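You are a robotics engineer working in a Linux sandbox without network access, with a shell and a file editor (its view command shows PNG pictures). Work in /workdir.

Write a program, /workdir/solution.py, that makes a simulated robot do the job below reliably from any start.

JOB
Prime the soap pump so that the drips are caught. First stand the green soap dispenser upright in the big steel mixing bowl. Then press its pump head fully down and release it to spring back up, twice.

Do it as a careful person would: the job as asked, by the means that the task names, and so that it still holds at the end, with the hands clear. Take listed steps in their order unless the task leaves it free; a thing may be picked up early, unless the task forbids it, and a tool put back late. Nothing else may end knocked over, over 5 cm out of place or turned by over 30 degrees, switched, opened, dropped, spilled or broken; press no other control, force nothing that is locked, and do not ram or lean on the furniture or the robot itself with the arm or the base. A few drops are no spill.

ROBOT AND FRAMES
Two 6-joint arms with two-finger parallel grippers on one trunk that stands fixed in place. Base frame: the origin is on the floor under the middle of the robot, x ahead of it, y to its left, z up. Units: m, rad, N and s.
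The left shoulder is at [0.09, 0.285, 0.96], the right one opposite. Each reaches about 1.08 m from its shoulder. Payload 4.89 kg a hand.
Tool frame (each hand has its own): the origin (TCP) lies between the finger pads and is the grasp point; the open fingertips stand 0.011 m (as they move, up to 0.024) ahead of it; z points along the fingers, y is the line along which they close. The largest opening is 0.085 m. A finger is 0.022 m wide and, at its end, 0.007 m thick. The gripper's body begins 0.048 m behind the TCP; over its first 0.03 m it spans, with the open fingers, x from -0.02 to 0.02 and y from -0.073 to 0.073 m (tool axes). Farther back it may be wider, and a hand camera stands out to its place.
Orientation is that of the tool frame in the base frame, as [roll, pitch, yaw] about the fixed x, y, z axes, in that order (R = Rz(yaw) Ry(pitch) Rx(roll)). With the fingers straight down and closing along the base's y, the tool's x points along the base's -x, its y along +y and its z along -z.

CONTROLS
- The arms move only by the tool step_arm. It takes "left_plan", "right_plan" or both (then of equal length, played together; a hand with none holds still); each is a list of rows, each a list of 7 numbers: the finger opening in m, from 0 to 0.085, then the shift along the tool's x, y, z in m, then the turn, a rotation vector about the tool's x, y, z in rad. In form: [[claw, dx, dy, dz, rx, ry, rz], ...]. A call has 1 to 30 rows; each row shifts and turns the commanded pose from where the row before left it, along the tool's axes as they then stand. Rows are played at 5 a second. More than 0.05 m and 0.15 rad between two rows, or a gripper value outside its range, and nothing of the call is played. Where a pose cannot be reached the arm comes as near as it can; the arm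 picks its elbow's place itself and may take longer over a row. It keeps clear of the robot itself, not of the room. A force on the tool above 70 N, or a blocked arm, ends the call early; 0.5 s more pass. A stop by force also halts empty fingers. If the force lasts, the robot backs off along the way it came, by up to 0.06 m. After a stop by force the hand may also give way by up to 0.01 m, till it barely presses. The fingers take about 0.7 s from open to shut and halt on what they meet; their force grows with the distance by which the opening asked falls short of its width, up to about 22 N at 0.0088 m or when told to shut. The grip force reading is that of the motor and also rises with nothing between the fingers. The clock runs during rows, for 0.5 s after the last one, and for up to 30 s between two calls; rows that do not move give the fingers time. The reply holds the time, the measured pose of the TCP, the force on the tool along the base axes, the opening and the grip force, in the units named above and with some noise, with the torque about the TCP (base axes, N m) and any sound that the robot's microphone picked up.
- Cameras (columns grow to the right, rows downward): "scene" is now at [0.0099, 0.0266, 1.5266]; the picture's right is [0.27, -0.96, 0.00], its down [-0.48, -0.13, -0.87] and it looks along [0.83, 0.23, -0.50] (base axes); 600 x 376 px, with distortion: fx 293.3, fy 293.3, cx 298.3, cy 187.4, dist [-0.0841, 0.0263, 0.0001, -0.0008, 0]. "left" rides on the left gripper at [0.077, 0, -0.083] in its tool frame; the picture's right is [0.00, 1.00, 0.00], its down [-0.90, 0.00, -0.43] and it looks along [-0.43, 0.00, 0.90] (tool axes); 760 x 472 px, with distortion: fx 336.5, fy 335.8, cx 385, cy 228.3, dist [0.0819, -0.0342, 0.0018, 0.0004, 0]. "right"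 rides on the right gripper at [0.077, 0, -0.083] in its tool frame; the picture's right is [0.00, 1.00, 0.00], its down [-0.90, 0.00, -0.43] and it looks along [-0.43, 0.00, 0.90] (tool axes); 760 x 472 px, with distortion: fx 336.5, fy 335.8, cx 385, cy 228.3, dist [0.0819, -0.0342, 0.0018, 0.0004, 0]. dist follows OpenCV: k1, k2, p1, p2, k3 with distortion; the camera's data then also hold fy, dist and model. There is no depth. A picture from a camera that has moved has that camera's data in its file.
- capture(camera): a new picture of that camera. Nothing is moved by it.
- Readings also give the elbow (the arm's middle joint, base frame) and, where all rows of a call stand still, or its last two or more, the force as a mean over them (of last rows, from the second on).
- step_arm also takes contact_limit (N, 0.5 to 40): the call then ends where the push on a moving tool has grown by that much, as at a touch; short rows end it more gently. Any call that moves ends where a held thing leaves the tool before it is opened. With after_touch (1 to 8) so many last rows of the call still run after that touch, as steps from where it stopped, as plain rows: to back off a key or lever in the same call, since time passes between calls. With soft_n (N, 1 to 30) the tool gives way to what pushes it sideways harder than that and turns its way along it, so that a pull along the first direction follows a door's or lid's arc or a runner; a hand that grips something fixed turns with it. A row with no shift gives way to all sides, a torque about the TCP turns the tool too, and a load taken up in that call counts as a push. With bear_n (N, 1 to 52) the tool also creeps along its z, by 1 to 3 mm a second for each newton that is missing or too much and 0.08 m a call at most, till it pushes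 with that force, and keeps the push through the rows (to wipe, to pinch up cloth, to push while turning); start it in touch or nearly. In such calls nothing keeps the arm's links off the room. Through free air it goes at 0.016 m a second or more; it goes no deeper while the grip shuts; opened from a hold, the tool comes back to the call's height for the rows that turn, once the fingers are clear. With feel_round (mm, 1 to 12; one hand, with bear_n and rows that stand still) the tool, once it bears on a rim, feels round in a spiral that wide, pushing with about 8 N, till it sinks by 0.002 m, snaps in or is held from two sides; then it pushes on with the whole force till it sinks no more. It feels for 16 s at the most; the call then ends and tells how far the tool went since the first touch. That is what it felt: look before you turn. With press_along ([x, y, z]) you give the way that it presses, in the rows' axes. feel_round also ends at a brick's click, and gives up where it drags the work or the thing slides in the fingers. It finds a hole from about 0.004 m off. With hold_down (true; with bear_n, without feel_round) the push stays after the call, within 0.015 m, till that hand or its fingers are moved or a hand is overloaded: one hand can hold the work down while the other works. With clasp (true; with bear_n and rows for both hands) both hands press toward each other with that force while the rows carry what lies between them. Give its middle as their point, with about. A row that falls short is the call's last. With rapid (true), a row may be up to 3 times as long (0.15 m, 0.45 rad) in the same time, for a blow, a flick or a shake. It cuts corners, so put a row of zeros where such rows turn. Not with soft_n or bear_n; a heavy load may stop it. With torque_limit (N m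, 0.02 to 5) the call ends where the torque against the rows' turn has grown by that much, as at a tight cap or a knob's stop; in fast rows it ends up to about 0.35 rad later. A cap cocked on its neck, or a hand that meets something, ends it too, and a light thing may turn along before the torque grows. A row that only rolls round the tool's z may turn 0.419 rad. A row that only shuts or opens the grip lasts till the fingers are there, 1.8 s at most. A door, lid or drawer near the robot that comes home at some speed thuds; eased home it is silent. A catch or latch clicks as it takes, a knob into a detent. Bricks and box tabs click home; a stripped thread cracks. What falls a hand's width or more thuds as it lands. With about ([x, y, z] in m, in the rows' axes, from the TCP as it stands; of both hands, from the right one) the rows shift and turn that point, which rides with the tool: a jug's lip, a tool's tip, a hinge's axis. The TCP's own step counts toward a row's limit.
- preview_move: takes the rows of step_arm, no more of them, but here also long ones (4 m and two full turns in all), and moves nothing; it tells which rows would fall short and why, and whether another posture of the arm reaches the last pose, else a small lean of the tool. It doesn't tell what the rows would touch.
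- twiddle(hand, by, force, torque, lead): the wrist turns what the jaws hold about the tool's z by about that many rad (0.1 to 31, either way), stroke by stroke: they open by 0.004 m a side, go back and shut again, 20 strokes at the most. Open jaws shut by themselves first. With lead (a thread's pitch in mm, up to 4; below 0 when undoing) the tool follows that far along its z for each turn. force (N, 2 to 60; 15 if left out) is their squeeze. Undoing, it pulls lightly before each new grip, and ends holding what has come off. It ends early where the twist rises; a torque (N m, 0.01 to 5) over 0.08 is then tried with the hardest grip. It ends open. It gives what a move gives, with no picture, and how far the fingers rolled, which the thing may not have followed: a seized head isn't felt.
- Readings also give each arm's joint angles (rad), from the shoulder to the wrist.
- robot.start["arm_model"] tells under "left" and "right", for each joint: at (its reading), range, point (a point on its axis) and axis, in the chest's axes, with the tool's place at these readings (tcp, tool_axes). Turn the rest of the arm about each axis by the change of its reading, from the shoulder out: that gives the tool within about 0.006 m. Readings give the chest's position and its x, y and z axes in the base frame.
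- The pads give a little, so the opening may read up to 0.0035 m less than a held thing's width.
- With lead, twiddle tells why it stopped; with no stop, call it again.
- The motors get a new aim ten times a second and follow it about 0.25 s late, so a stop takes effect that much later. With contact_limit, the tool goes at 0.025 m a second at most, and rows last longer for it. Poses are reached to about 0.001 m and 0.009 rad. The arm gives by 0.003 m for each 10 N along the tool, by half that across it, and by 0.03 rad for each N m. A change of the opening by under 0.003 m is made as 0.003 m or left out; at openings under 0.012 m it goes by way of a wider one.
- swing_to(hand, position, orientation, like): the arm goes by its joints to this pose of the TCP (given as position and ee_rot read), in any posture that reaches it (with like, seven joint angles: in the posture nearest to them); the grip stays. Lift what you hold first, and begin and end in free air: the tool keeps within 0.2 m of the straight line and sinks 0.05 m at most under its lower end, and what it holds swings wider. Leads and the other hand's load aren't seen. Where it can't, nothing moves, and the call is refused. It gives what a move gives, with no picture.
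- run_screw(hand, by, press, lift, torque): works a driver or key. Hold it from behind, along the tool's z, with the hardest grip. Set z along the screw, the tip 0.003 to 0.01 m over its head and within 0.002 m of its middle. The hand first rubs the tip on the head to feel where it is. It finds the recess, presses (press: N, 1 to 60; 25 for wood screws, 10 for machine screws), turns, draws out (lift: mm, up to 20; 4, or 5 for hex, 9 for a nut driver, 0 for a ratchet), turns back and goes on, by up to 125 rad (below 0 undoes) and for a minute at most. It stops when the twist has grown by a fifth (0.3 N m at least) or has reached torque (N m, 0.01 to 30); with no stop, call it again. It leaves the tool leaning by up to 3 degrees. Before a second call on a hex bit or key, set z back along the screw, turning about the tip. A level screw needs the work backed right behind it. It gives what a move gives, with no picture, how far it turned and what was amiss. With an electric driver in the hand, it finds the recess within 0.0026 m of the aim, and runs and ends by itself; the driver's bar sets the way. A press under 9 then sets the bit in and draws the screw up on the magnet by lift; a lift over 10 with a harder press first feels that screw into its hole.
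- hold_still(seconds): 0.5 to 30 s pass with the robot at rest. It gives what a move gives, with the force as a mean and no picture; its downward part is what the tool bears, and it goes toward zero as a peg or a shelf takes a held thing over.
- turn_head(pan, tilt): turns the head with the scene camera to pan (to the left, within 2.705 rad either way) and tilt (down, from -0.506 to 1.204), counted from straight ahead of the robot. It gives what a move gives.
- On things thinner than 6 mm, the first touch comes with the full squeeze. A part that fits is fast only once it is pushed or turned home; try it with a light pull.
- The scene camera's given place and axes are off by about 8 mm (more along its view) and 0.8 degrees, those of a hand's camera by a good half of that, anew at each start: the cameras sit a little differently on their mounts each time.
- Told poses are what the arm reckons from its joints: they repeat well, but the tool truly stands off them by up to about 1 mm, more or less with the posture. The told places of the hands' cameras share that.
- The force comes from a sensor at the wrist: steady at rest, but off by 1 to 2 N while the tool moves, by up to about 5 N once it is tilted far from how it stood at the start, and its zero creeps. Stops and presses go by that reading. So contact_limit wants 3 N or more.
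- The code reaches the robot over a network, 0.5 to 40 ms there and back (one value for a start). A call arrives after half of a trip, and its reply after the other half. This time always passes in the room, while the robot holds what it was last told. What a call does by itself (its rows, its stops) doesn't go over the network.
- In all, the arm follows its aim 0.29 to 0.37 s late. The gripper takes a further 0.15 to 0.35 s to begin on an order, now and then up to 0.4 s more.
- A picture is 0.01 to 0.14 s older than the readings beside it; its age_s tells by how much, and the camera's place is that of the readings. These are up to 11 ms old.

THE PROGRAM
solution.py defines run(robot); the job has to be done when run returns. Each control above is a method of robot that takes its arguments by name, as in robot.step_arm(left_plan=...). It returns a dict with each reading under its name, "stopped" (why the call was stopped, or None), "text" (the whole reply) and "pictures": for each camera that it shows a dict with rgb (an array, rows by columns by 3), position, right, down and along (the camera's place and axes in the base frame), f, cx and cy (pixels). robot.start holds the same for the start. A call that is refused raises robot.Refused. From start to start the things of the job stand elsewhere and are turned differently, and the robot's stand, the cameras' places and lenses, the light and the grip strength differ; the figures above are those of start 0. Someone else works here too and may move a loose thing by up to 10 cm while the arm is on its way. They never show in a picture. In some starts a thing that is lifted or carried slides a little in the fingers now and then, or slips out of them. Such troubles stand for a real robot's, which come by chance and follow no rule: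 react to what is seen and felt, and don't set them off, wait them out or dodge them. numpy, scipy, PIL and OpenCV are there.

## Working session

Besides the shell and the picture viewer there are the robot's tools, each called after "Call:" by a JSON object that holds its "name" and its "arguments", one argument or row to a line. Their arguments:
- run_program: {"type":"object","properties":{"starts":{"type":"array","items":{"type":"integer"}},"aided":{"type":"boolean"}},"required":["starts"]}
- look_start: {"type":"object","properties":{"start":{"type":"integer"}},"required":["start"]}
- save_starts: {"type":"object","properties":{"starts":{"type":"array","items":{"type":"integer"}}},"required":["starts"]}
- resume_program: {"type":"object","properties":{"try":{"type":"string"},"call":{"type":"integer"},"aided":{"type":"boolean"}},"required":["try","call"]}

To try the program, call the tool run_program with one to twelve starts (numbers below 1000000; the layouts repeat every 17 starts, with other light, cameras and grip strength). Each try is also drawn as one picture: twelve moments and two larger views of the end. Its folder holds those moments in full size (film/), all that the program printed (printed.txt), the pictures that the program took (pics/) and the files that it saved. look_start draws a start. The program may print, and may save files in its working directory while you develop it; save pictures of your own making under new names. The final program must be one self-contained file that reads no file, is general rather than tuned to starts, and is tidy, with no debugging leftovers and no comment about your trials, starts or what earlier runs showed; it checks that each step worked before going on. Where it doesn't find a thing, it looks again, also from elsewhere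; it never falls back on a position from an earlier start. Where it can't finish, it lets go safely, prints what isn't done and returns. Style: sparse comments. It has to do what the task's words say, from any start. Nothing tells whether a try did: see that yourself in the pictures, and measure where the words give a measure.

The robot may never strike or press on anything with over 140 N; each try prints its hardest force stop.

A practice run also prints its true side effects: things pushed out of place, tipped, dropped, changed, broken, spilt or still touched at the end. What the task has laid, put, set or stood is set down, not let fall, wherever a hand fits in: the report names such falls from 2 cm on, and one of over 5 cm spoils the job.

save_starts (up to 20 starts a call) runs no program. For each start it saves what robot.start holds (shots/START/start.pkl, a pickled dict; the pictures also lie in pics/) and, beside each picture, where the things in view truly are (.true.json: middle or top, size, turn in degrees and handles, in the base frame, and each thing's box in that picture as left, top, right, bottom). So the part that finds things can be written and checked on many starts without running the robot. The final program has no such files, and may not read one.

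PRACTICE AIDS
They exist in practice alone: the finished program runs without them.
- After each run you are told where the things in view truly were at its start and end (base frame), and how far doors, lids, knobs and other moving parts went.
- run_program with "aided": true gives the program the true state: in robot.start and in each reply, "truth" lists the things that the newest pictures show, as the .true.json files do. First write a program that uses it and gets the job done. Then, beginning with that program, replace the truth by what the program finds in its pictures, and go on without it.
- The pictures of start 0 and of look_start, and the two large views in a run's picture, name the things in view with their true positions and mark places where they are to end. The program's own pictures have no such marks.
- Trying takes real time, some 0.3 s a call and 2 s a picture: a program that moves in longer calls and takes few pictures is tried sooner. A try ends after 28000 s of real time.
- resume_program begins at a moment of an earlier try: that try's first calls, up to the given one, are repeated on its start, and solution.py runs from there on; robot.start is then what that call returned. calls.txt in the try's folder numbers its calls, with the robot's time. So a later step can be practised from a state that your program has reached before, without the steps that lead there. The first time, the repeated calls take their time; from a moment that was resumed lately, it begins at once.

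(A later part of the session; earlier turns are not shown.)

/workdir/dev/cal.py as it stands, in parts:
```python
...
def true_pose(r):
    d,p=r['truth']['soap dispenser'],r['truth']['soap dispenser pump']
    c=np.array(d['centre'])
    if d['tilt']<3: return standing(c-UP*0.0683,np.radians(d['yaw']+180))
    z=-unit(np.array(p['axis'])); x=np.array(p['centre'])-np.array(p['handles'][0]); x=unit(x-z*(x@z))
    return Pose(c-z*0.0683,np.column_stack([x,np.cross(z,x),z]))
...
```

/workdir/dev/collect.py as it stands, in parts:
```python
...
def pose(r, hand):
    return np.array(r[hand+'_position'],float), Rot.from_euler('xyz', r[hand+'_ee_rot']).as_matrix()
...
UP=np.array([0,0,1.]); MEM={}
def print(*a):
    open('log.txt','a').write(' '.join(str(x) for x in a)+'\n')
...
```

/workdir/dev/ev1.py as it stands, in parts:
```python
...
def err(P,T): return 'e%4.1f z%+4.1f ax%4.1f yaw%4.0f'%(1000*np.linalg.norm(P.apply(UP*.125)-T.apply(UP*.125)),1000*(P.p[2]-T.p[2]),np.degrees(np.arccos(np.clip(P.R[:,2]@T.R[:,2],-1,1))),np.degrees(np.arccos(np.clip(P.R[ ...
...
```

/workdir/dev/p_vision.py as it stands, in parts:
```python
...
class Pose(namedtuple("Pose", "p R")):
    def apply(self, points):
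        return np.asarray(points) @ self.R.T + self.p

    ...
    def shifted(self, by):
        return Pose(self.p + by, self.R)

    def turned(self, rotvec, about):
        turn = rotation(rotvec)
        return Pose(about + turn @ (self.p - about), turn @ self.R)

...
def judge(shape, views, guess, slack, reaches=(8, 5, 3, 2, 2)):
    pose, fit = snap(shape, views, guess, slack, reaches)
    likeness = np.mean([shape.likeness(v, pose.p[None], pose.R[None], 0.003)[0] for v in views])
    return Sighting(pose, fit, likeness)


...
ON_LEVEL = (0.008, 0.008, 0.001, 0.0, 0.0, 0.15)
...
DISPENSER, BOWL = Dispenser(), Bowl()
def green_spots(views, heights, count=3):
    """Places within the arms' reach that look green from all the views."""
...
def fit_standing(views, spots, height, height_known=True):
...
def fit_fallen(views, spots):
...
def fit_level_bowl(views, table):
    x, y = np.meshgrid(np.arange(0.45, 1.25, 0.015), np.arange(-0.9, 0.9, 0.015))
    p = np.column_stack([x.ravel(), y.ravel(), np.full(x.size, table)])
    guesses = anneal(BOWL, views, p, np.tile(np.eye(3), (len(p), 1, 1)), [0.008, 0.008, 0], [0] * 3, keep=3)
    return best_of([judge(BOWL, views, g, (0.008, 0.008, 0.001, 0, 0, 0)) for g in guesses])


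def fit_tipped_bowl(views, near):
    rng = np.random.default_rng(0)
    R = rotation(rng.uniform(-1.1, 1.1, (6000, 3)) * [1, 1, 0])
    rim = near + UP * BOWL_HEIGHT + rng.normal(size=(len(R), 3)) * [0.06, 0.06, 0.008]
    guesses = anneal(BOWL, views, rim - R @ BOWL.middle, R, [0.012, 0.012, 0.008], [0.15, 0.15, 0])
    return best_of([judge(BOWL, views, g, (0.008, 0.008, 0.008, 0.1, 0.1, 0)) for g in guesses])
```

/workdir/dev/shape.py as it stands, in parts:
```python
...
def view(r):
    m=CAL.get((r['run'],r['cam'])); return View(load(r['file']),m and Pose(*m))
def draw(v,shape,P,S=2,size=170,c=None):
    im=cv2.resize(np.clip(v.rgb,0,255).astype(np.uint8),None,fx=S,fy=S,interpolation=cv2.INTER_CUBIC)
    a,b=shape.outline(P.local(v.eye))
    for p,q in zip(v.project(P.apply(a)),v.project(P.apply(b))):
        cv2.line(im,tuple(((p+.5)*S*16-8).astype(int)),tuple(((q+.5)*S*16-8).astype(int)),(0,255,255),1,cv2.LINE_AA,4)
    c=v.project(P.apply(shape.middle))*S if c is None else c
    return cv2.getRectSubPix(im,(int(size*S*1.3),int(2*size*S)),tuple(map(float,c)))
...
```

```bash
cd /workdir; cat dev/collect.py | sed -n '1,400p' | tail -n 170; cat dev/util.py dev/cal.py dev/ev1.py dev/shape.py dev/mont.py
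```

```text
import numpy as np, cv2, pickle
from scipy.spatial.transform import Rotation as Rot

def pose(r, hand):
    return np.array(r[hand+'_position'],float), Rot.from_euler('xyz', r[hand+'_ee_rot']).as_matrix()
def tool_rot(heading, tilt):
    down=np.diag([-1.,1,-1])
    return Rot.from_euler('z',heading).as_matrix()@Rot.from_euler('y',-tilt).as_matrix()@down
def rows_to(p0,R0,p1,R1,claw,step=0.045,turn=0.13):
    rv=Rot.from_matrix(R0.T@R1).as_rotvec()
    n=max(1,int(np.ceil(np.linalg.norm(p1-p0)/step)),int(np.ceil(np.linalg.norm(rv)/turn)))
    rows=[];R=R0
    for i in range(n):
        rows.append([claw,*(R.T@(p1-p0)/n),*(rv/n)])
        R=R@Rot.from_rotvec(rv/n).as_matrix()
    return [[float(v) for v in r] for r in rows]
class B:
    def __init__(s,robot):
        s.robot=robot; s.r=robot.start; s.n=0
    def go(s,hand,p,R,claw=0.085,step=0.045,**kw):
        p0,R0=pose(s.r,hand)
        rows=rows_to(p0,R0,np.array(p,float),R,claw,step)
        for i in range(0,len(rows),30):
            s.r=s.robot.step_arm(**{hand+'_plan':rows[i:i+30]},**kw)
        p1,R1=pose(s.r,hand)
        print('go',hand,np.round(p,3),'err',np.round(p1-p,4),np.round(Rot.from_matrix(R1@R.T).as_rotvec(),3),s.r['stopped'],'F',s.r[hand+'_ft_force'],s.r[hand+'_opening'],list(s.r['pictures']))
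        return s.r
def joints(hand,p,R):
    m=np.array([1.,1. if hand=='right' else -1.,1.])
    z,x=R[:,2]*m,R[:,0]*m
    w=p*m-0.242*z-np.array([0.06,-0.42,0.96])
    a=np.arctan2(w[1],w[0])-np.arcsin(min(1,0.134/np.hypot(w[0],w[1])))
    n=np.array([-np.sin(a),np.cos(a),0])
    d=np.cross(z,n); s=np.linalg.norm(d); d/=s
    w1=w-0.1*d-0.134*n
    return np.linalg.norm(w1), s, np.arctan2(np.cross(-d,x)@z,-d@x)
def reach(hand,p,R,lim=0.805):
    L,s,roll=joints(hand,p,R)
    return L<lim and s>0.5 and abs(roll)<2.8
def head_points():
    out=[(-0.012,0),(-0.012,0.006),(-0.0095,0.0105),(-0.004,0.012)]+[(x,np.interp(x,[0.003,0.04],[0.0115,0.0055])) for x in np.linspace(0.003,0.04,9)]
    return np.array([[x,s*y,z] for x,y in out for s in (-1,1) for z in (0.152,0.1585,0.165)]+[[0.035,0,0.145]])
HEAD=head_points()
def box_gap(P,lo,hi):
    d=np.maximum(np.array(lo)-P,P-np.array(hi))
    return (np.linalg.norm(np.maximum(d,0),axis=1)+np.minimum(d.max(1),0)).min()
GRIP_Z=0.1255; AHEAD=0.008
def clearance(yaw,R):
    P=Rot.from_euler('z',yaw).apply(HEAD)-[0,0,GRIP_Z]
    P=P@R+[0,0,AHEAD]; P[:,1]=abs(P[:,1])
    return min(box_gap(P,[-0.011,0.015,-0.015],[0.011,0.06,0.024]),box_gap(P,[-0.02,0.015,-0.06],[0.02,0.073,-0.015]),box_gap(P,[-0.02,-1,-0.1],[0.02,0.073,-0.048]))
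import json
UP=np.array([0,0,1.]); MEM={}
def print(*a):
    open('log.txt','a').write(' '.join(str(x) for x in a)+'\n')
def cap(b,cam,tag):
    r=b.robot.capture(camera=cam)
    T={t['name']:t for t in r['truth']}; MEM.update(T)
    keep={k:v for k,v in MEM.items() if 'soap' in k or 'mixing' in k}
    rec=dict(cam=cam,tag=tag,truth=keep,fresh='soap dispenser' in T,read={k:v for k,v in b.r.items() if k.endswith(('position','ee_rot','opening'))})
    open('caps.jsonl','a').write(json.dumps(rec)+'\n')
    return dict(MEM)
def tcp(foot,R): return foot+UP*GRIP_Z-AHEAD*R[:,2]
def radial(hand,p): return np.arctan2(p[1]-(0.42 if hand=='left' else -0.42),p[0]-0.06)
def wrap(a): return (a+np.pi)%(2*np.pi)-np.pi
def plan(hand,foot,yaw,dest,lift):
    best=None
    for t in np.radians([0,10,20,30,40]):
        hs=[h for h in np.radians(np.arange(-150,151,10)) if all(reach(hand,tcp(dest,tool_rot(h,t))+UP*z,tool_rot(h,t)) for z in (0,lift))]
        if not hs: continue
        h2=min(hs,key=lambda h:abs(wrap(h-radial(hand,dest))))
        for h in yaw+np.radians([0,10,-10,20,-20,30,-30,180,170,190]):
            R=tool_rot(h,t)
            if not all(reach(hand,tcp(foot,R)+UP*z,R) for z in (0,0.05)): continue
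            c=clearance(yaw,R)
            sc=-c*1000+abs(t-0.35)+0.3*abs(wrap(h-radial(hand,foot)))
            if c>0.0005 and (best is None or sc<best[0]): best=(sc,t,wrap(h),h2)
    return best
def turn_go(b,hand,p,h0,h1,t,claw):
    p0,_=pose(b.r,hand); n=int(np.ceil(abs(h1-h0)/2.0)) or 1
    for i in range(1,n+1): b.go(hand,p0+(p-p0)*i/n,tool_rot(h0+(h1-h0)*i/n,t),claw,step=0.03)
def other(h): return 'left' if h=='right' else 'right'
def home(b,h):
    s=1 if h=='left' else -1
    b.go(h,[0.52,0.42*s,1.2],tool_rot(-0.5*s,0.5))
def survey(b,tag):
    for c in ('scene','left','right'): T=cap(b,c,tag)
    return T
def transfer(b,hand,dest,lift,off=0):
    T=dict(MEM); d=T['soap dispenser']; foot=np.array([*d['centre'][:2],0.75]); yaw=np.radians(d['yaw']+180)
    _,t,h,h2=plan(hand,foot,yaw,dest,lift)
    R=tool_rot(h,t)
    b.go(hand,tcp(foot,R)-0.10*R[:,2],R)
    T=cap(b,hand,'pre'); d=T['soap dispenser']; foot=np.array([*d['centre'][:2],0.75]); yaw=np.radians(d['yaw']+180)
    _,t,h,h2=plan(hand,foot,yaw,dest,lift)
    R=tool_rot(h,t)
    b.go(hand,tcp(foot,R)-0.07*R[:,2],R)
    b.go(hand,tcp(foot,R),R,step=0.02); cap(b,hand,'at')
    b.go(hand,tcp(foot,R),R,0.0)
    b.go(hand,tcp(foot,R)+UP*0.03,R,0.0,step=0.015); cap(b,hand,'held')
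    R2=tool_rot(h2,t)
    ok=lambda: b.r[hand+'_opening']>0.028
    if ok() and lift>0.1: b.go(hand,tcp(foot,R)+UP*lift,R,0.0,step=0.03)
    if ok(): turn_go(b,hand,tcp(dest+off,R2)+UP*lift,h,h2,t,0.0); cap(b,hand,'over'); cap(b,other(hand),'over_other')
    if ok() and not np.any(off):
        b.go(hand,tcp(dest,R2)+UP*0.02,R2,0.0,step=0.02); cap(b,hand,'low')
        if ok(): b.go(hand,tcp(dest,R2)-UP*0.01,R2,0.0,step=0.004,contact_limit=4)
    good=ok() and not np.any(off)
    p,R2=pose(b.r,hand)
    b.go(hand,p,R2,0.085)
    b.go(hand,p-0.1*R2[:,2],R2,0.085); cap(b,hand,'away')
    return good
def around(b):
    home(b,'left'); home(b,'right'); T=survey(b,'survey2')
    c=np.array(T['soap dispenser']['centre']); hand='left' if c[1]>0 else 'right'
    print(T['soap dispenser'],T['soap dispenser pump'])
    for dh,t,dist in ((0,0.5,0.16),(0.9,0.3,0.16),(-0.9,0.1,0.14)):
        R=tool_rot(radial(hand,c)+dh,t); p=c+UP*0.04-dist*R[:,2]
        if reach(hand,p,R): b.go(hand,p,R); cap(b,hand,'around')
def run(robot):
    b=B(robot); MEM.update({t['name']:t for t in robot.start['truth']})
    home(b,'left'); home(b,'right')
    robot.turn_head(pan=0,tilt=0.7)
    T=survey(b,'survey'); d=T['soap dispenser']; foot=np.array([*d['centre'][:2],0.75]); yaw=np.radians(d['yaw']+180)
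    bowl=np.array(T['mixing bowl']['top'])
    rng=np.random.default_rng(int(abs(robot.start['right_position'][0])*1e4+robot.start['pictures']['scene']['rgb'].sum()))
    off=np.zeros(3)
    if True:
        a=rng.uniform(-2.8,-1.0); off=rng.uniform(0.035,0.115)*np.array([np.cos(a),np.sin(a),0])
    print('off',off)
    ps={h:plan(h,foot,yaw,bowl,0.13) for h in ('left','right')}
    good=True
    if ps['left']: hand='left'
    elif ps['right']: hand='right'
    else:
        good=transfer(b,'right',np.array([0.83,min(-0.02,bowl[1]-0.25),0.75]),0.03); hand='left'
        home(b,'right')
    if good: transfer(b,hand,bowl,0.13,off)
    around(b)
import json,numpy as np,cv2
from PIL import Image
def load(path):
    c=json.load(open(path.replace('.png','.json')))
    for k in ('position','right','down','along','dist'): c[k]=np.array(c[k],float)
    c['rgb']=np.array(Image.open(path).convert('RGB'))
    return c
def project(c,P):
    P=np.asarray(P,float)-c['position']
    z=P@c['along']; x=P@c['right']/z; y=P@c['down']/z
    k1,k2,p1,p2,k3=c['dist']; r2=x*x+y*y; g=1+r2*(k1+r2*(k2+r2*k3))
    return np.stack([c['f']*(x*g+2*p1*x*y+p2*(r2+2*x*x))+c['cx'],c['fy']*(y*g+p1*(r2+2*y*y)+2*p2*x*y)+c['cy']],-1)
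import glob,os
def dataset(pat='runs/00[89]_start*'):
    out=[]
    for d in sorted(glob.glob(pat)):
        if not os.path.exists(d+'/caps.jsonl'): continue
        fs=[f for f in sorted(glob.glob(d+'/pics/*.png')) if '/000_' not in f]
        rs=[json.loads(l) for l in open(d+'/caps.jsonl')]
        assert len(fs)==len(rs),(d,len(fs),len(rs))
        for f,r in zip(fs,rs):
            assert r['cam'] in f
            r['file']=f; r['run']=d; out.append(r)
    return out
import sys,pickle; sys.path.insert(0,'dev')
from util import *
from p_vision import *
def tool(rd,h): return Pose(np.array(rd[h+'_position']),Rotation.from_euler('xyz',rd[h+'_ee_rot']).as_matrix())
def calib(D,run,h,n=3):
    rs=[r for r in D if r['run']==run and r['cam']==h and r['read'][h+'_opening']>0.084][:n-1]
    shots=[(load(r['file']),tool(r['read'],h),r['read'][h+'_opening']) for r in rs]+[(load(run+f'/pics/000_{h}.png'),None,None)]
    return mount_error(shots)
def true_pose(r):
    d,p=r['truth']['soap dispenser'],r['truth']['soap dispenser pump']
    c=np.array(d['centre'])
    if d['tilt']<3: return standing(c-UP*0.0683,np.radians(d['yaw']+180))
    z=-unit(np.array(p['axis'])); x=np.array(p['centre'])-np.array(p['handles'][0]); x=unit(x-z*(x@z))
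    return Pose(c-z*0.0683,np.column_stack([x,np.cross(z,x),z]))
if __name__=='__main__':
    D=dataset(); out={}; E=[]
    for run in sorted({r['run'] for r in D}):
        for h in ('left','right'):
            m=calib(D,run,h,2); m2=calib(D,run,h,6); out[run,h]=m and tuple(m)
            if m is None or m2 is None: print(run,h,'none'); continue
            E.append(np.r_[m.p,rotvec(m.R),m2.p-m.p,rotvec(m2.R)-rotvec(m.R)]*1000)
    print(np.round(np.mean(E,0),1),np.round(np.std(E,0),1),np.round(abs(np.array(E)).max(0),1),sep='\n')
    pickle.dump(out,open('dev/cal.pkl','wb'))
import sys,time; sys.path.insert(0,'dev')
from shape import *
def err(P,T): return 'e%4.1f z%+4.1f ax%4.1f yaw%4.0f'%(1000*np.linalg.norm(P.apply(UP*.125)-T.apply(UP*.125)),1000*(P.p[2]-T.p[2]),np.degrees(np.arccos(np.clip(P.R[:,2]@T.R[:,2],-1,1))),np.degrees(np.arccos(np.clip(P.R[:,0]@T.R[:,0],-1,1))))
if __name__=='__main__':
  for run in sorted({r['run'] for r in D}):
    rs=[r for r in D if r['run']==run and r['tag']=='survey']; vs=[view(r) for r in rs]; T=true_pose(rs[-1])
    t=time.time(); sp=green_spots(vs,np.arange(0.6,1.05,0.015)); t1=time.time()
    s=fit_standing(vs[1:],sp,0,False); t2=time.time(); b=fit_level_bowl(vs[1:],s.pose.p[2]); t3=time.time()
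    bt=rs[-1]['truth'].get('mixing bowl')
    print(run[5:].ljust(12),'spot%3.0f'%(1000*np.linalg.norm(sp[0]-T.apply(UP*.06))),err(s.pose,T),'%.2f %.2f'%s[1:],'| bowl',np.round(1000*(b.pose.p-bt['top']),1) if bt else np.round(b.pose.p,3),'%.2f %.2f'%b[1:],'| %.1f %.1f %.1f'%(t1-t,t2-t1,t3-t2))
import sys,pickle; sys.path.insert(0,'dev')
from util import *
import p_vision as V
from p_vision import *
from cal import *
D=dataset(); CAL=pickle.load(open('dev/cal.pkl','rb'))
def view(r):
    m=CAL.get((r['run'],r['cam'])); return View(load(r['file']),m and Pose(*m))
def draw(v,shape,P,S=2,size=170,c=None):
    im=cv2.resize(np.clip(v.rgb,0,255).astype(np.uint8),None,fx=S,fy=S,interpolation=cv2.INTER_CUBIC)
    a,b=shape.outline(P.local(v.eye))
    for p,q in zip(v.project(P.apply(a)),v.project(P.apply(b))):
        cv2.line(im,tuple(((p+.5)*S*16-8).astype(int)),tuple(((q+.5)*S*16-8).astype(int)),(0,255,255),1,cv2.LINE_AA,4)
    c=v.project(P.apply(shape.middle))*S if c is None else c
    return cv2.getRectSubPix(im,(int(size*S*1.3),int(2*size*S)),tuple(map(float,c)))
if __name__=='__main__':
    d=Dispenser(); T=[]
    R=[r for r in D if r['fresh'] and r['tag'] in ('pre','around','at') and r['truth']['soap dispenser']['tilt']==0 and r['truth']['soap dispenser']['centre'][2]<0.82]
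    for r in R[0:40:10]+R[1:2]:
        v=view(r); T.append(draw(v,d,true_pose(r),S=2.2,size=140 ))
    Image.fromarray(np.hstack(T)).save('m.png'); print(len(R))
import sys
from PIL import Image
out=sys.argv[1]; cols=int(sys.argv[2]); sc=float(sys.argv[3]); fs=sys.argv[4:]
ims=[Image.open(f).convert('RGB') for f in fs]
w=int(max(i.width for i in ims)*sc); h=int(max(i.height for i in ims)*sc)
M=Image.new('RGB',(w*cols,h*((len(ims)+cols-1)//cols)))
for k,i in enumerate(ims): M.paste(i.resize((int(i.width*sc),int(i.height*sc)),Image.LANCZOS),((k%cols)*w,(k//cols)*h))
M.save(out)
```

```bash
cd /workdir; cat > dev/ev2.py <<'E'
import sys,time; sys.path.insert(0,'dev')
from ev1 import *
rng=np.random.default_rng(1)
for tag in sys.argv[1:]:
  for r in [r for r in D if r['tag']==tag and r['fresh'] and r['cam']!='scene']:
    T=true_pose(r); v=view(r)
    if T.tilt>0.05: continue
    G=T.shifted(rng.normal(size=3)*0.005).turned(UP*rng.normal()*0.1,T.p)
    t=time.time()
    a=fit_standing([v],[G.apply(UP*0.06)],0,False)
    b=fit_standing([v],[G.apply(UP*0.06)],T.p[2],True)
    c=judge(DISPENSER,[v],T,ON_LEVEL,(3,2,2))
    print(r['run'][5:].ljust(12),tag,r['cam'][0],'free',err(a.pose,T),'%.2f %.2f'%a[1:],'| level',err(b.pose,T),'%.2f %.2f'%b[1:],'| true %.2f %.2f'%c[1:],'%.1f'%(time.time()-t))
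E
python3 dev/ev2.py pre away
```

```text
008_start0   pre l free e 0.8 z-0.3 ax 0.0 yaw   1 0.93 1.76 | level e 0.7 z-0.3 ax 0.0 yaw   1 0.92 1.76 | true 0.92 1.76 0.4
008_start15  pre l free e 2.4 z-0.0 ax 0.0 yaw   0 0.87 1.57 | level e 2.3 z+0.0 ax 0.0 yaw   0 0.88 1.57 | true 0.89 1.57 0.4
008_start19  pre r free e 0.2 z+0.1 ax 0.0 yaw   0 0.87 1.50 | level e 0.1 z+0.1 ax 0.0 yaw   0 0.87 1.50 | true 0.88 1.50 0.4
008_start19  pre l free e 0.7 z-0.1 ax 0.0 yaw   1 0.86 1.52 | level e 0.7 z-0.0 ax 0.0 yaw   1 0.86 1.52 | true 0.86 1.52 0.4
008_start20  pre r free e 0.9 z+0.5 ax 0.0 yaw   1 0.86 1.35 | level e 0.7 z+0.2 ax 0.0 yaw   1 0.87 1.34 | true 0.87 1.34 0.4
008_start20  pre l free e 1.9 z-1.5 ax 0.0 yaw   0 0.83 1.48 | level e 1.8 z-0.6 ax 0.0 yaw   0 0.83 1.48 | true 0.83 1.48 0.4
008_start22  pre r free e 0.8 z+0.7 ax 0.0 yaw   1 0.82 1.38 | level e 0.5 z+0.4 ax 0.0 yaw   1 0.82 1.37 | true 0.84 1.37 0.4
008_start28  pre r free e 1.4 z+0.2 ax 0.0 yaw   1 0.90 1.62 | level e 1.7 z+0.0 ax 0.0 yaw   1 0.90 1.62 | true 0.90 1.62 0.4
008_start7   pre l free e 0.6 z-0.4 ax 0.0 yaw   0 0.89 1.59 | level e 0.4 z-0.2 ax 0.0 yaw   0 0.88 1.59 | true 0.89 1.59 0.4
009_start1   pre l free e 0.5 z+0.4 ax 0.0 yaw   0 0.88 1.72 | level e 0.3 z+0.2 ax 0.0 yaw   0 0.90 1.72 | true 0.90 1.72 0.4
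009_start12  pre r free e 2.6 z+0.6 ax 0.0 yaw   0 0.87 1.48 | level e 2.1 z+0.1 ax 0.0 yaw   0 0.84 1.48 | true 0.85 1.48 0.4
009_start13  pre r free e 1.2 z+1.1 ax 0.0 yaw   0 0.90 1.66 | level e 1.1 z+0.5 ax 0.0 yaw   0 0.90 1.65 | true 0.92 1.65 0.4
009_start15  pre l free e 2.4 z-0.0 ax 0.0 yaw   0 0.89 1.57 | level e 2.4 z-0.1 ax 0.0 yaw   0 0.90 1.57 | true 0.89 1.57 0.4
009_start16  pre l free e 2.3 z-0.5 ax 0.0 yaw   0 0.85 1.63 | level e 1.9 z-0.0 ax 0.0 yaw   0 0.85 1.63 | true 0.84 1.63 0.4
009_start4   pre l free e 1.7 z+0.7 ax 0.0 yaw   1 0.89 1.55 | level e 1.5 z+0.4 ax 0.0 yaw   0 0.89 1.55 | true 0.89 1.55 0.4
009_start5   pre r free e 2.1 z+0.6 ax 0.0 yaw   0 0.84 1.40 | level e 1.8 z+0.3 ax 0.0 yaw   2 0.82 1.41 | true 0.83 1.41 0.4
009_start8   pre r free e 0.8 z-0.1 ax 0.0 yaw   0 0.87 1.59 | level e 0.8 z-0.0 ax 0.0 yaw   0 0.87 1.59 | true 0.88 1.59 0.4
008_start0   away l free e 1.6 z-1.0 ax 0.0 yaw   0 0.86 1.09 | level e 0.8 z-0.0 ax 0.0 yaw   0 0.86 1.09 | true 0.86 1.09 0.4
008_start15  away l free e 2.6 z+0.7 ax 0.0 yaw   0 0.84 1.23 | level e 2.8 z+0.4 ax 0.0 yaw   1 0.85 1.23 | true 0.85 1.23 0.4
008_start19  away r free e 0.6 z+0.6 ax 0.0 yaw   1 0.83 1.46 | level e 0.2 z+0.2 ax 0.0 yaw   1 0.84 1.46 | true 0.85 1.46 0.4
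008_start19  away l free e 1.6 z+1.0 ax 0.0 yaw   0 0.76 1.31 | level e 0.9 z+0.5 ax 0.0 yaw   0 0.74 1.31 | true 0.75 1.31 0.4
008_start20  away r free e 1.2 z+0.8 ax 0.0 yaw   0 0.84 1.33 | level e 0.6 z+0.3 ax 0.0 yaw   1 0.85 1.32 | true 0.85 1.32 0.4
008_start20  away l free e 1.3 z-0.4 ax 0.0 yaw   0 0.91 1.53 | level e 1.4 z-0.3 ax 0.0 yaw   0 0.90 1.53 | true 0.91 1.53 0.4
008_start22  away r free e29.3 z-23.3 ax 0.0 yaw  12 0.48 1.25 | level e 0.5 z+0.4 ax 0.0 yaw   1 0.72 1.16 | true 0.73 1.16 0.4
008_start28  away r free e27.9 z-9.7 ax 0.0 yaw  15 0.40 1.05 | level e 1.1 z+0.7 ax 0.0 yaw   1 0.87 0.95 | true 0.86 0.95 0.4
008_start7   away l free e 1.4 z+0.9 ax 0.0 yaw   0 0.88 1.50 | level e 0.7 z-0.0 ax 0.0 yaw   0 0.88 1.50 | true 0.87 1.50 0.4
009_start1   away l free e13.7 z-11.1 ax 0.0 yaw   2 0.58 1.13 | level e 0.8 z+0.3 ax 0.0 yaw   1 0.81 1.08 | true 0.82 1.08 0.4
009_start13  away r free e21.6 z-14.4 ax 0.0 yaw   3 0.65 1.13 | level e 0.9 z+0.3 ax 0.0 yaw   3 0.74 1.03 | true 0.75 1.02 0.4
009_start15  away l free e 3.3 z+0.1 ax 0.0 yaw   0 0.89 1.54 | level e 3.4 z+0.0 ax 0.0 yaw   0 0.89 1.54 | true 0.91 1.54 0.4
009_start8   away r free e 2.4 z+1.8 ax 0.0 yaw   0 0.92 1.54 | level e 1.0 z-0.0 ax 0.0 yaw   0 0.93 1.54 | true 0.93 1.54 0.4
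```

```bash
cd /workdir; cat > dev/ev3.py <<'E'
import sys,time; sys.path.insert(0,'dev')
from ev1 import *
rng=np.random.default_rng(1)
for tag in sys.argv[1:]:
  for r in [r for r in D if r['tag']==tag and r['fresh'] and r['cam']!='scene']:
    T=true_pose(r); v=view(r)
    G=T.shifted(rng.normal(size=3)*0.002).turned(rng.normal(size=3)*0.05,T.apply(UP*.125))
    t=time.time()
    a=judge(DISPENSER,[v],G,(0.004,0.004,0.004,0.1,0.1,0.1),(12,8,5,3,2,2))
    c=judge(DISPENSER,[v],T,ON_LEVEL,(3,2,2))
    print(r['run'][5:].ljust(12),tag,r['cam'][0],r['read'][r['cam']+'_opening'],err(G,T),'->',err(a.pose,T),'foot%4.1f'%(1000*np.linalg.norm(a.pose.p-T.p)),'%.2f %.2f'%a[1:],'| true %.2f %.2f'%c[1:],r['truth']['soap dispenser']['tilt'])
E
python3 dev/ev3.py at over; python3 - <<'E'
import sys; sys.path.insert(0,'dev')
from shape import *
fs=[r['file'] for r in D if r['tag']=='over'][:6]+[r['file'] for r in D if r['tag']=='over_other'][:3]
import os; os.system('python3 dev/mont.py m.png 3 0.6 '+' '.join(fs))
E
```

```text
008_start0   at l 0.0851 e 1.9 z+0.9 ax 4.5 yaw   4 -> e 1.4 z-0.7 ax 1.1 yaw   1 foot 1.5 0.80 0.95 | true 0.68 0.95 0
008_start15  at l 0.0852 e 1.7 z+0.8 ax 0.8 yaw   2 -> e 1.2 z+0.4 ax 0.3 yaw   1 foot 1.9 0.87 1.08 | true 0.85 1.09 0
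008_start19  at r 0.0853 e 1.8 z-0.9 ax 1.7 yaw   1 -> e 0.9 z+0.5 ax 0.2 yaw   0 foot 0.8 0.79 1.20 | true 0.82 1.21 0
008_start19  at l 0.0853 e 1.6 z+0.4 ax 3.8 yaw   5 -> e 0.8 z-0.4 ax 0.4 yaw   1 foot 1.0 0.76 1.32 | true 0.73 1.32 0
008_start20  at r 0.0851 e 6.6 z-0.2 ax 1.4 yaw   1 -> e 0.4 z+0.2 ax 0.5 yaw   1 foot 0.8 0.77 1.14 | true 0.70 1.15 0
008_start20  at l 0.0851 e 4.8 z-0.4 ax 6.1 yaw   2 -> e 5.6 z-1.4 ax 6.5 yaw   3 foot 9.3 0.32 1.20 | true 0.79 1.45 0
008_start22  at r 0.0852 e 3.5 z+0.5 ax 3.5 yaw   4 -> e 0.7 z+0.7 ax 0.1 yaw   0 foot 0.7 0.80 1.36 | true 0.78 1.36 0
008_start28  at r 0.0851 e 1.9 z-0.2 ax 0.3 yaw   1 -> e 2.0 z-0.3 ax 0.7 yaw   1 foot 1.4 0.81 0.97 | true 0.70 0.96 0
008_start7   at l 0.0851 e 2.2 z+0.7 ax 3.1 yaw   2 -> e 0.7 z-0.3 ax 0.3 yaw   0 foot 0.3 0.81 1.47 | true 0.79 1.46 0
009_start1   at l 0.0852 e 3.3 z+2.2 ax 3.6 yaw   4 -> e 1.7 z+0.1 ax 0.8 yaw   1 foot 0.4 0.84 1.53 | true 0.74 1.54 0
009_start12  at r 0.0853 e 2.0 z-1.8 ax 3.2 yaw   2 -> e 0.4 z+0.3 ax 1.1 yaw   1 foot 2.7 0.81 1.33 | true 0.72 1.32 0
009_start13  at r 0.0851 e 3.7 z-3.1 ax 3.6 yaw   3 -> e 1.4 z+0.7 ax 0.3 yaw   0 foot 0.9 0.80 1.13 | true 0.81 1.14 0
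009_start15  at l 0.0852 e 2.3 z+0.7 ax 2.7 yaw   4 -> e 1.1 z+0.2 ax 0.4 yaw   1 foot 1.9 0.87 1.10 | true 0.84 1.11 0
009_start16  at l 0.0851 e 1.8 z+1.9 ax 4.7 yaw   4 -> e 1.4 z-0.2 ax 0.2 yaw   1 foot 1.8 0.76 1.53 | true 0.80 1.53 0
009_start4   at l 0.0853 e 2.6 z-1.3 ax 1.3 yaw   2 -> e 0.7 z+0.2 ax 0.4 yaw   1 foot 1.4 0.85 1.55 | true 0.77 1.55 0
009_start5   at r 0.0853 e 1.8 z-0.1 ax 3.1 yaw   7 -> e 0.6 z+0.4 ax 0.5 yaw   1 foot 1.6 0.76 1.41 | true 0.74 1.43 0
009_start8   at r 0.0851 e 2.9 z-2.8 ax 2.1 yaw   3 -> e 1.8 z-1.0 ax 0.9 yaw   1 foot 1.5 0.73 1.05 | true 0.76 1.14 0
008_start15  over l 0.0308 e 2.8 z+2.6 ax 2.7 yaw   5 -> e 0.9 z+0.3 ax 0.5 yaw   1 foot 1.9 0.85 0.93 | true 0.82 0.92 0
008_start19  over r 0.0307 e 3.8 z-1.3 ax 0.7 yaw   3 -> e 0.6 z+0.4 ax 0.2 yaw   1 foot 0.9 0.78 1.17 | true 0.80 1.17 0
008_start19  over l 0.0307 e 1.4 z-1.2 ax 3.3 yaw   3 -> e 0.8 z-0.7 ax 0.2 yaw   0 foot 1.0 0.70 1.06 | true 0.72 1.06 0
008_start20  over r 0.0307 e 6.6 z-4.3 ax 7.5 yaw   6 -> e 5.7 z-3.8 ax 3.6 yaw   4 foot 6.0 0.36 0.99 | true 0.73 1.06 0
008_start22  over r 0.0309 e 3.2 z-1.7 ax 1.8 yaw   2 -> e 0.7 z-0.3 ax 0.4 yaw   3 foot 0.4 0.62 1.25 | true 0.67 1.25 0
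008_start28  over r 0.0308 e 1.0 z-0.3 ax 2.6 yaw   3 -> e 2.2 z-0.9 ax 0.8 yaw   1 foot 2.2 0.72 0.70 | true 0.68 0.65 0
009_start1   over l 0.0307 e 3.1 z-2.0 ax 4.2 yaw   1 -> e 0.8 z+0.3 ax 0.5 yaw   1 foot 0.6 0.57 1.18 | true 0.71 1.18 0
009_start12  over r 0.0307 e 1.4 z-0.4 ax 1.5 yaw   3 -> e 1.3 z+0.1 ax 0.4 yaw   0 foot 2.2 0.74 1.07 | true 0.73 1.07 0
009_start13  over r 0.0307 e 2.9 z-1.9 ax 2.8 yaw   5 -> e 1.2 z-0.2 ax 0.7 yaw   1 foot 0.6 0.76 0.97 | true 0.70 0.96 0
009_start16  over l 0.0308 e 4.9 z-4.0 ax 2.6 yaw   3 -> e 2.3 z-1.8 ax 0.2 yaw   0 foot 2.5 0.74 1.27 | true 0.67 1.26 0
009_start4   over l 0.0307 e 1.9 z+2.2 ax 6.0 yaw   6 -> e 1.1 z+0.8 ax 6.1 yaw   6 foot14.4 0.47 1.03 | true 0.78 1.20 1
009_start5   over r 0.0309 e 1.2 z-0.1 ax 0.3 yaw   1 -> e 0.5 z+0.1 ax 0.5 yaw   1 foot 1.6 0.73 1.20 | true 0.64 1.19 0
009_start8   over r 0.0 e 3.9 z-0.9 ax 3.8 yaw   4 -> e 5.5 z-0.4 ax 1.5 yaw   1 foot 2.6 0.89 1.46 | true 0.16 0.74 1
```

View /workdir/m.png

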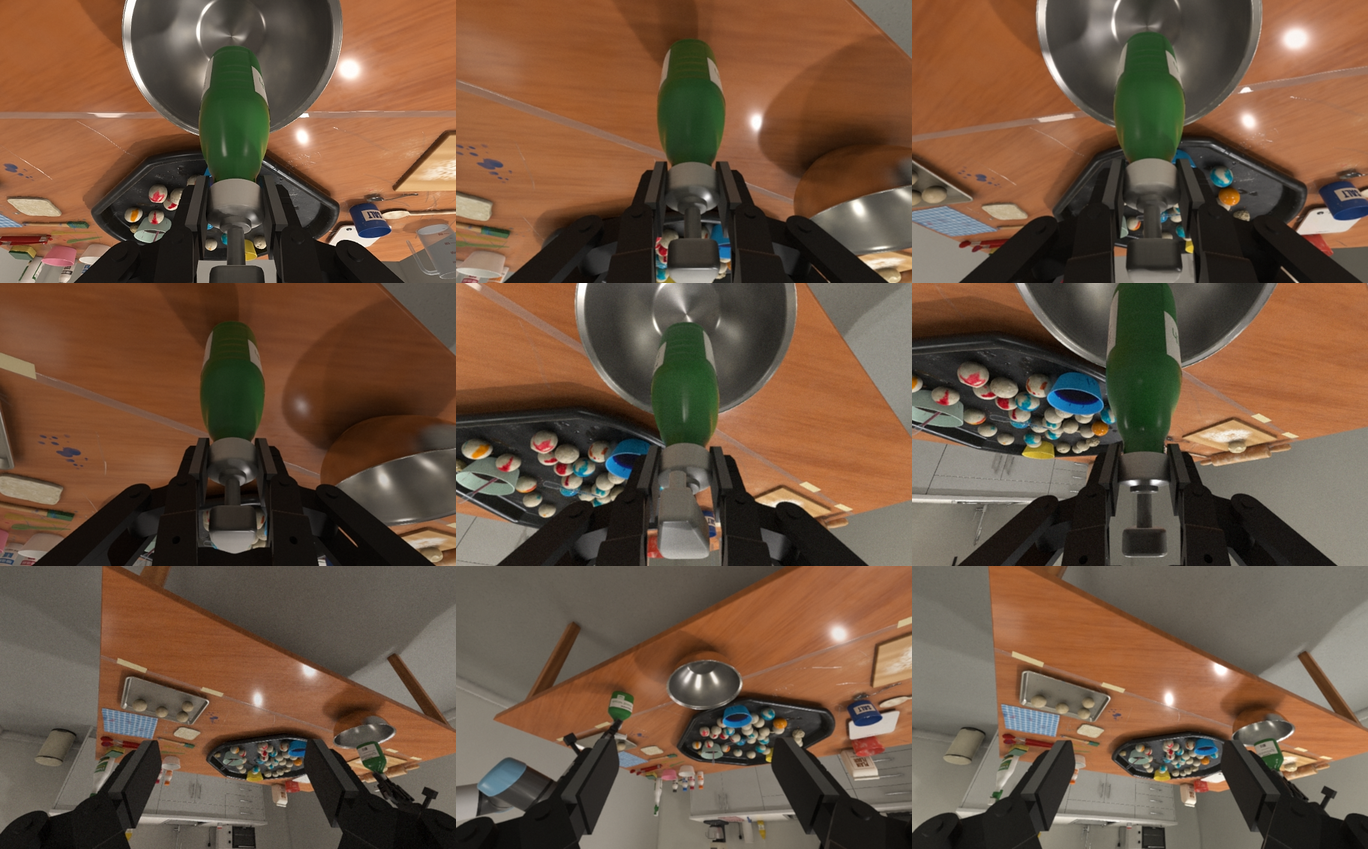

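```bash
cd /workdir; cat > dev/ev4.py <<'E'
import sys,time; sys.path.insert(0,'dev')
from ev1 import *
T_=[]
for run in sorted({r['run'] for r in D}):
    rs=[r for r in D if r['run']==run and r['tag']=='survey2']; vs=[view(r) for r in rs]; T=true_pose(rs[-1])
    t=time.time(); sp=green_spots(vs,np.arange(0.77,0.9,0.015)); t1=time.time()
    s=fit_fallen(vs[1:],sp); t2=time.time(); b=fit_level_bowl(vs[1:],0.75); t3=time.time(); b2=fit_tipped_bowl(vs[1:],b.pose.p); t4=time.time()
    bt=rs[-1]['truth'].get('mixing bowl')
    print(run[5:].ljust(12),'tilt%3.0f'%np.degrees(T.tilt),'spot%3.0f'%(1000*np.linalg.norm(sp[0]-T.apply(UP*.06))),err(s.pose,T),'%.2f %.2f'%s[1:],'| bowl',np.round(1000*(b.pose.p-bt['top']),0) if bt else np.round(b.pose.p,3),'%.2f %.2f'%b[1:],'| tip %.0f/%s %.2f %.2f'%(np.degrees(b2.pose.tilt),bt and bt['tilt'],*b2[1:]),'| %.1f %.1f %.1f %.1f'%(t1-t,t2-t1,t3-t2,t4-t3))
    if T.tilt>0.05:
        for r in [r for r in D if r['run']==run and r['tag']=='around']:
            v=view(r); a=fit_fallen([v],[T.apply(UP*.06)+0.01]); c=judge(DISPENSER,[v],T,ANY_WAY,(3,2,2)); b2=fit_tipped_bowl([v],b.pose.p)
            print('     ',err(a.pose,T),'%.2f %.2f'%a[1:],'true %.2f %.2f'%c[1:],'| tip %.0f %.2f %.2f'%(np.degrees(b2.pose.tilt),*b2[1:]))
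            T_.append(draw(v,DISPENSER,a.pose,S=1,size=170))
Image.fromarray(np.vstack([np.hstack(T_[i:i+6]+[T_[0]*0]*(6-len(T_[i:i+6]))) for i in range(0,len(T_),6)])).save('m.png')
E
python3 dev/ev4.py
```

```text
Traceback (most recent call last):
  File "/workdir/dev/ev4.py", line 9, in <module>
    print(run[5:].ljust(12),'tilt%3.0f'%np.degrees(T.tilt),'spot%3.0f'%(1000*np.linalg.norm(sp[0]-T.apply(UP*.06))),err(s.pose,T),'%.2f %.2f'%s[1:],'| bowl',np.round(1000*(b.pose.p-bt['top']),0) if bt else np.round(b.pose.p,3),'%.2f %.2f'%b[1:],'| tip %.0f/%s %.2f %.2f'%(np.degrees(b2.pose.tilt),bt and bt['tilt'],*b2[1:]),'| %.1f %.1f %.1f %.1f'%(t1-t,t2-t1,t3-t2,t4-t3))
                                                                                                                                                                                                                                                                                                                ~~^^^^^^^^
KeyError: 'tilt'
```

View /workdir/m.png

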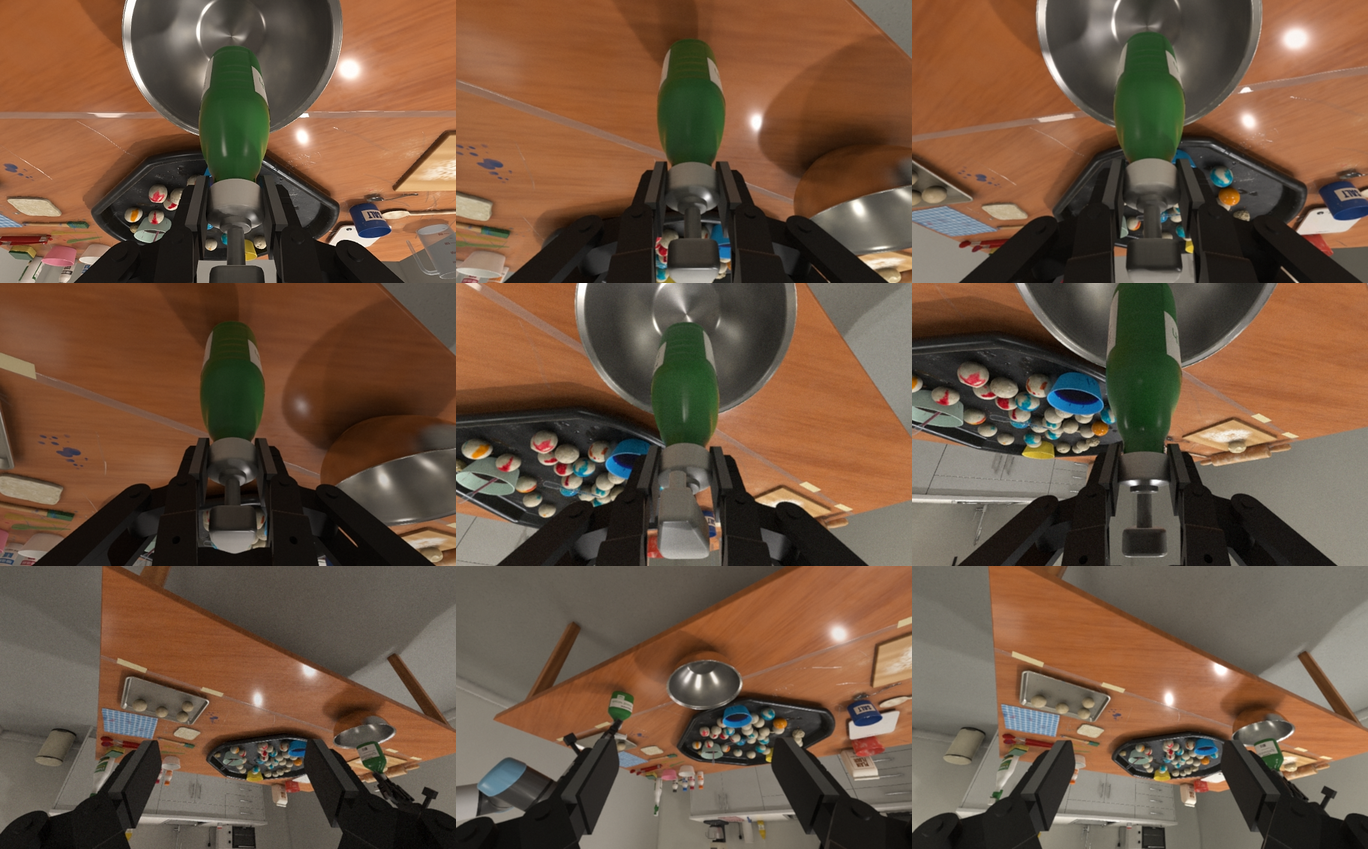

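```bash
cd /workdir; sed -i "s/bt and bt\['tilt'\]/bt and bt.get('tilt')/" dev/ev4.py; python3 dev/ev4.py; tail -1 runs/009_start4/caps.jsonl | cut -c1-900
```

```text
008_start0   tilt  0 spot 22 e 2.8 z+0.5 ax 0.6 yaw   5 0.89 1.38 | bowl [-2.  1. -3.] 0.86 0.63 | tip 0/None 0.87 0.66 | 0.0 0.7 0.1 0.1
{"cam": "left", "tag": "around", "truth": {"soap dispenser": {"name": "soap dispenser", "centre": [0.85, 0.266, 0.788], "size": [0.078, 0.05, 0.137], "yaw": -19.0, "tilt": 82, "foot_top_z": [0.751, 0.825]}, "mixing bowl": {"name": "mixing bowl", "top": [0.881, 0.355, 0.787], "size": [0.075, 0.075], "yaw": -89.0}, "soap dispenser pump": {"name": "soap dispenser pump", "centre": [0.813, 0.185, 0.801], "handles": [[0.82, 0.175, 0.801]], "moves": "slides", "axis": [0.32, 0.94, -0.14], "now": -0.0, "shut_open": [0.0, 0.013]}, "steel mixing bowl": {"name": "steel mixing bowl", "centre": [0.872, 0.321, 0.82], "size": [0.22, 0.217, 0.105], "yaw": -89.0, "tilt": 47, "foot_top_z": [0.691, 0.948]}}, "fresh": true, "read": {"left_position": [0.8446, 0.2784, 0.9673], "left_ee_rot": [-3.142, 0.101, 2.047], "left_opening": 0.0853, "right_position": [0.52, -0.4197, 1.2001], "right_ee_rot": [-3.135, 0.49Traceback (most recent call last):
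  File "/workdir/dev/ev4.py", line 5, in <module>
    rs=[r for r in D if r['run']==run and r['tag']=='survey2']; vs=[view(r) for r in rs]; T=true_pose(rs[-1])
                                                                                                      ~~^^^^
IndexError: list index out of range
```

```bash
cd /workdir; python3 - <<'E'
s=open('dev/ev4.py').read()
s=s.replace("rs=[r for r in D if r['run']==run and r['tag']=='survey2']; vs","rs=[r for r in D if r['run']==run and r['tag']=='survey2']\n    if not rs: continue\n    vs")
s=s.replace("bt=rs[-1]['truth'].get('mixing bowl')","bt=rs[-1]['truth'].get('steel mixing bowl')")
s=s.replace("b.pose.p-bt['top']","b.pose.p+UP*.0525-bt['centre']")
open('dev/ev4.py','w').write(s)
E
python3 dev/ev4.py
```

```text
008_start0   tilt  0 spot 22 e 2.8 z+0.5 ax 0.6 yaw   5 0.89 1.38 | bowl [-2.  1.  1.] 0.86 0.63 | tip 0/0 0.87 0.66 | 0.0 0.7 0.1 0.1
008_start15  tilt  0 spot 19 e68.2 z+73.1 ax80.3 yaw  75 0.42 0.82 | bowl [10. -5.  1.] 0.69 0.10 | tip 2/0 0.78 0.26 | 0.0 0.7 0.1 0.1
008_start19  tilt  0 spot 19 e98.2 z+106.6 ax119.1 yaw 130 0.44 0.84 | bowl [ 5. -1.  0.] 0.59 0.22 | tip 2/0 0.79 0.27 | 0.0 0.7 0.1 0.1
008_start20  tilt  0 spot 13 e 5.8 z-3.5 ax 0.8 yaw   3 0.79 1.39 | bowl [ 5. -4. -0.] 0.69 0.53 | tip 2/0 0.82 0.40 | 0.0 0.7 0.1 0.1
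008_start22  tilt  0 spot 19 e110.2 z+109.3 ax131.0 yaw 149 0.49 0.76 | bowl [-1. -1.  0.] 0.54 0.15 | tip 3/0 0.79 0.48 | 0.0 0.6 0.1 0.1
008_start28  tilt  0 spot 17 e70.2 z+74.6 ax92.4 yaw 127 0.50 0.78 | bowl [ 0. -2.  1.] 0.66 0.38 | tip 3/0 0.74 0.45 | 0.0 0.7 0.1 0.1
008_start7   tilt  0 spot 20 e 2.9 z-2.3 ax 1.0 yaw   2 0.92 1.39 | bowl [ 1. -1. -0.] 0.81 0.84 | tip 2/0 0.71 0.17 | 0.0 0.7 0.1 0.1
009_start1   tilt  0 spot 18 e56.1 z+49.7 ax65.9 yaw  38 0.45 0.79 | bowl [ 1. -6.  0.] 0.63 0.31 | tip 2/0 0.73 0.22 | 0.0 0.7 0.1 0.1
009_start12  tilt 81 spot 53 e 8.1 z+44.5 ax39.7 yaw  49 0.49 0.85 | bowl [-321. -209.  -18.] 0.13 0.08 | tip 48/47 0.10 0.15 | 0.0 0.7 0.1 0.1
      e 2.8 z-2.0 ax 0.8 yaw   2 0.88 1.45 true 0.87 1.45 | tip 50 0.53 0.04
      e 3.0 z-0.3 ax 0.3 yaw   1 0.96 1.72 true 0.95 1.72 | tip 40 0.28 0.05
009_start13  tilt  0 spot 21 e 3.9 z-1.9 ax 2.5 yaw   3 0.71 0.85 | bowl [ 1. -2.  0.] 0.61 0.35 | tip 3/0 0.75 0.32 | 0.0 0.7 0.1 0.1
009_start15  tilt  0 spot 31 e 4.5 z+4.1 ax 0.6 yaw   2 0.84 1.42 | bowl [10. -5.  1.] 0.68 0.14 | tip 1/0 0.89 0.54 | 0.0 0.7 0.1 0.1
009_start16  tilt 81 spot 50 e57.3 z+31.0 ax70.8 yaw  80 0.43 0.72 | bowl [  -7. -950.  -18.] 0.08 0.10 | tip 81/47 0.16 0.17 | 0.1 0.7 0.1 0.1
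      e 1.7 z-0.1 ax 0.3 yaw   2 0.66 1.14 true 0.66 1.14 | tip 55 0.31 0.06
      e 0.3 z+0.5 ax 0.4 yaw   0 0.90 1.75 true 0.90 1.75 | tip 54 0.00 0.00
      e 1.2 z+1.7 ax 0.6 yaw   1 0.91 1.16 true 0.91 1.16 | tip 34 0.00 0.00
009_start4   tilt 82 spot 26 e108.0 z-26.7 ax112.7 yaw  47 0.50 0.78 | bowl [  301. -1051.   -17.] 0.14 0.11 | tip 60/47 0.12 0.18 | 0.0 0.7 0.1 0.1
      e 1.7 z-1.1 ax 0.9 yaw   3 0.87 1.80 true 0.83 1.78 | tip 66 0.17 0.07
      e 1.2 z-3.8 ax 1.7 yaw   3 0.86 1.54 true 0.96 1.62 | tip 34 0.00 0.00
      e 2.0 z-0.8 ax 0.4 yaw   5 0.90 1.39 true 0.90 1.40 | tip 34 0.00 0.00
009_start5   tilt 54 spot 33 e 3.4 z+1.0 ax 1.9 yaw  10 0.66 1.05 | bowl [ 1. -5. -0.] 0.55 0.05 | tip 2/0 0.59 0.08 | 0.0 0.8 0.1 0.1
      e 1.3 z-1.1 ax 0.1 yaw   5 0.93 1.39 true 0.95 1.37 | tip 0 0.92 0.76
      e 2.2 z-1.0 ax 0.5 yaw   0 0.90 1.53 true 0.92 1.52 | tip 1 0.94 0.68
      e 0.6 z+0.5 ax 0.5 yaw   2 0.94 1.65 true 0.93 1.65 | tip 6 0.71 0.57
009_start8   tilt  0 spot 30 e 1.9 z-0.6 ax 1.1 yaw   2 0.79 1.35 | bowl [-3.  0.  1.] 0.86 0.75 | tip 2/0 0.79 0.22 | 0.1 0.8 0.1 0.1
```

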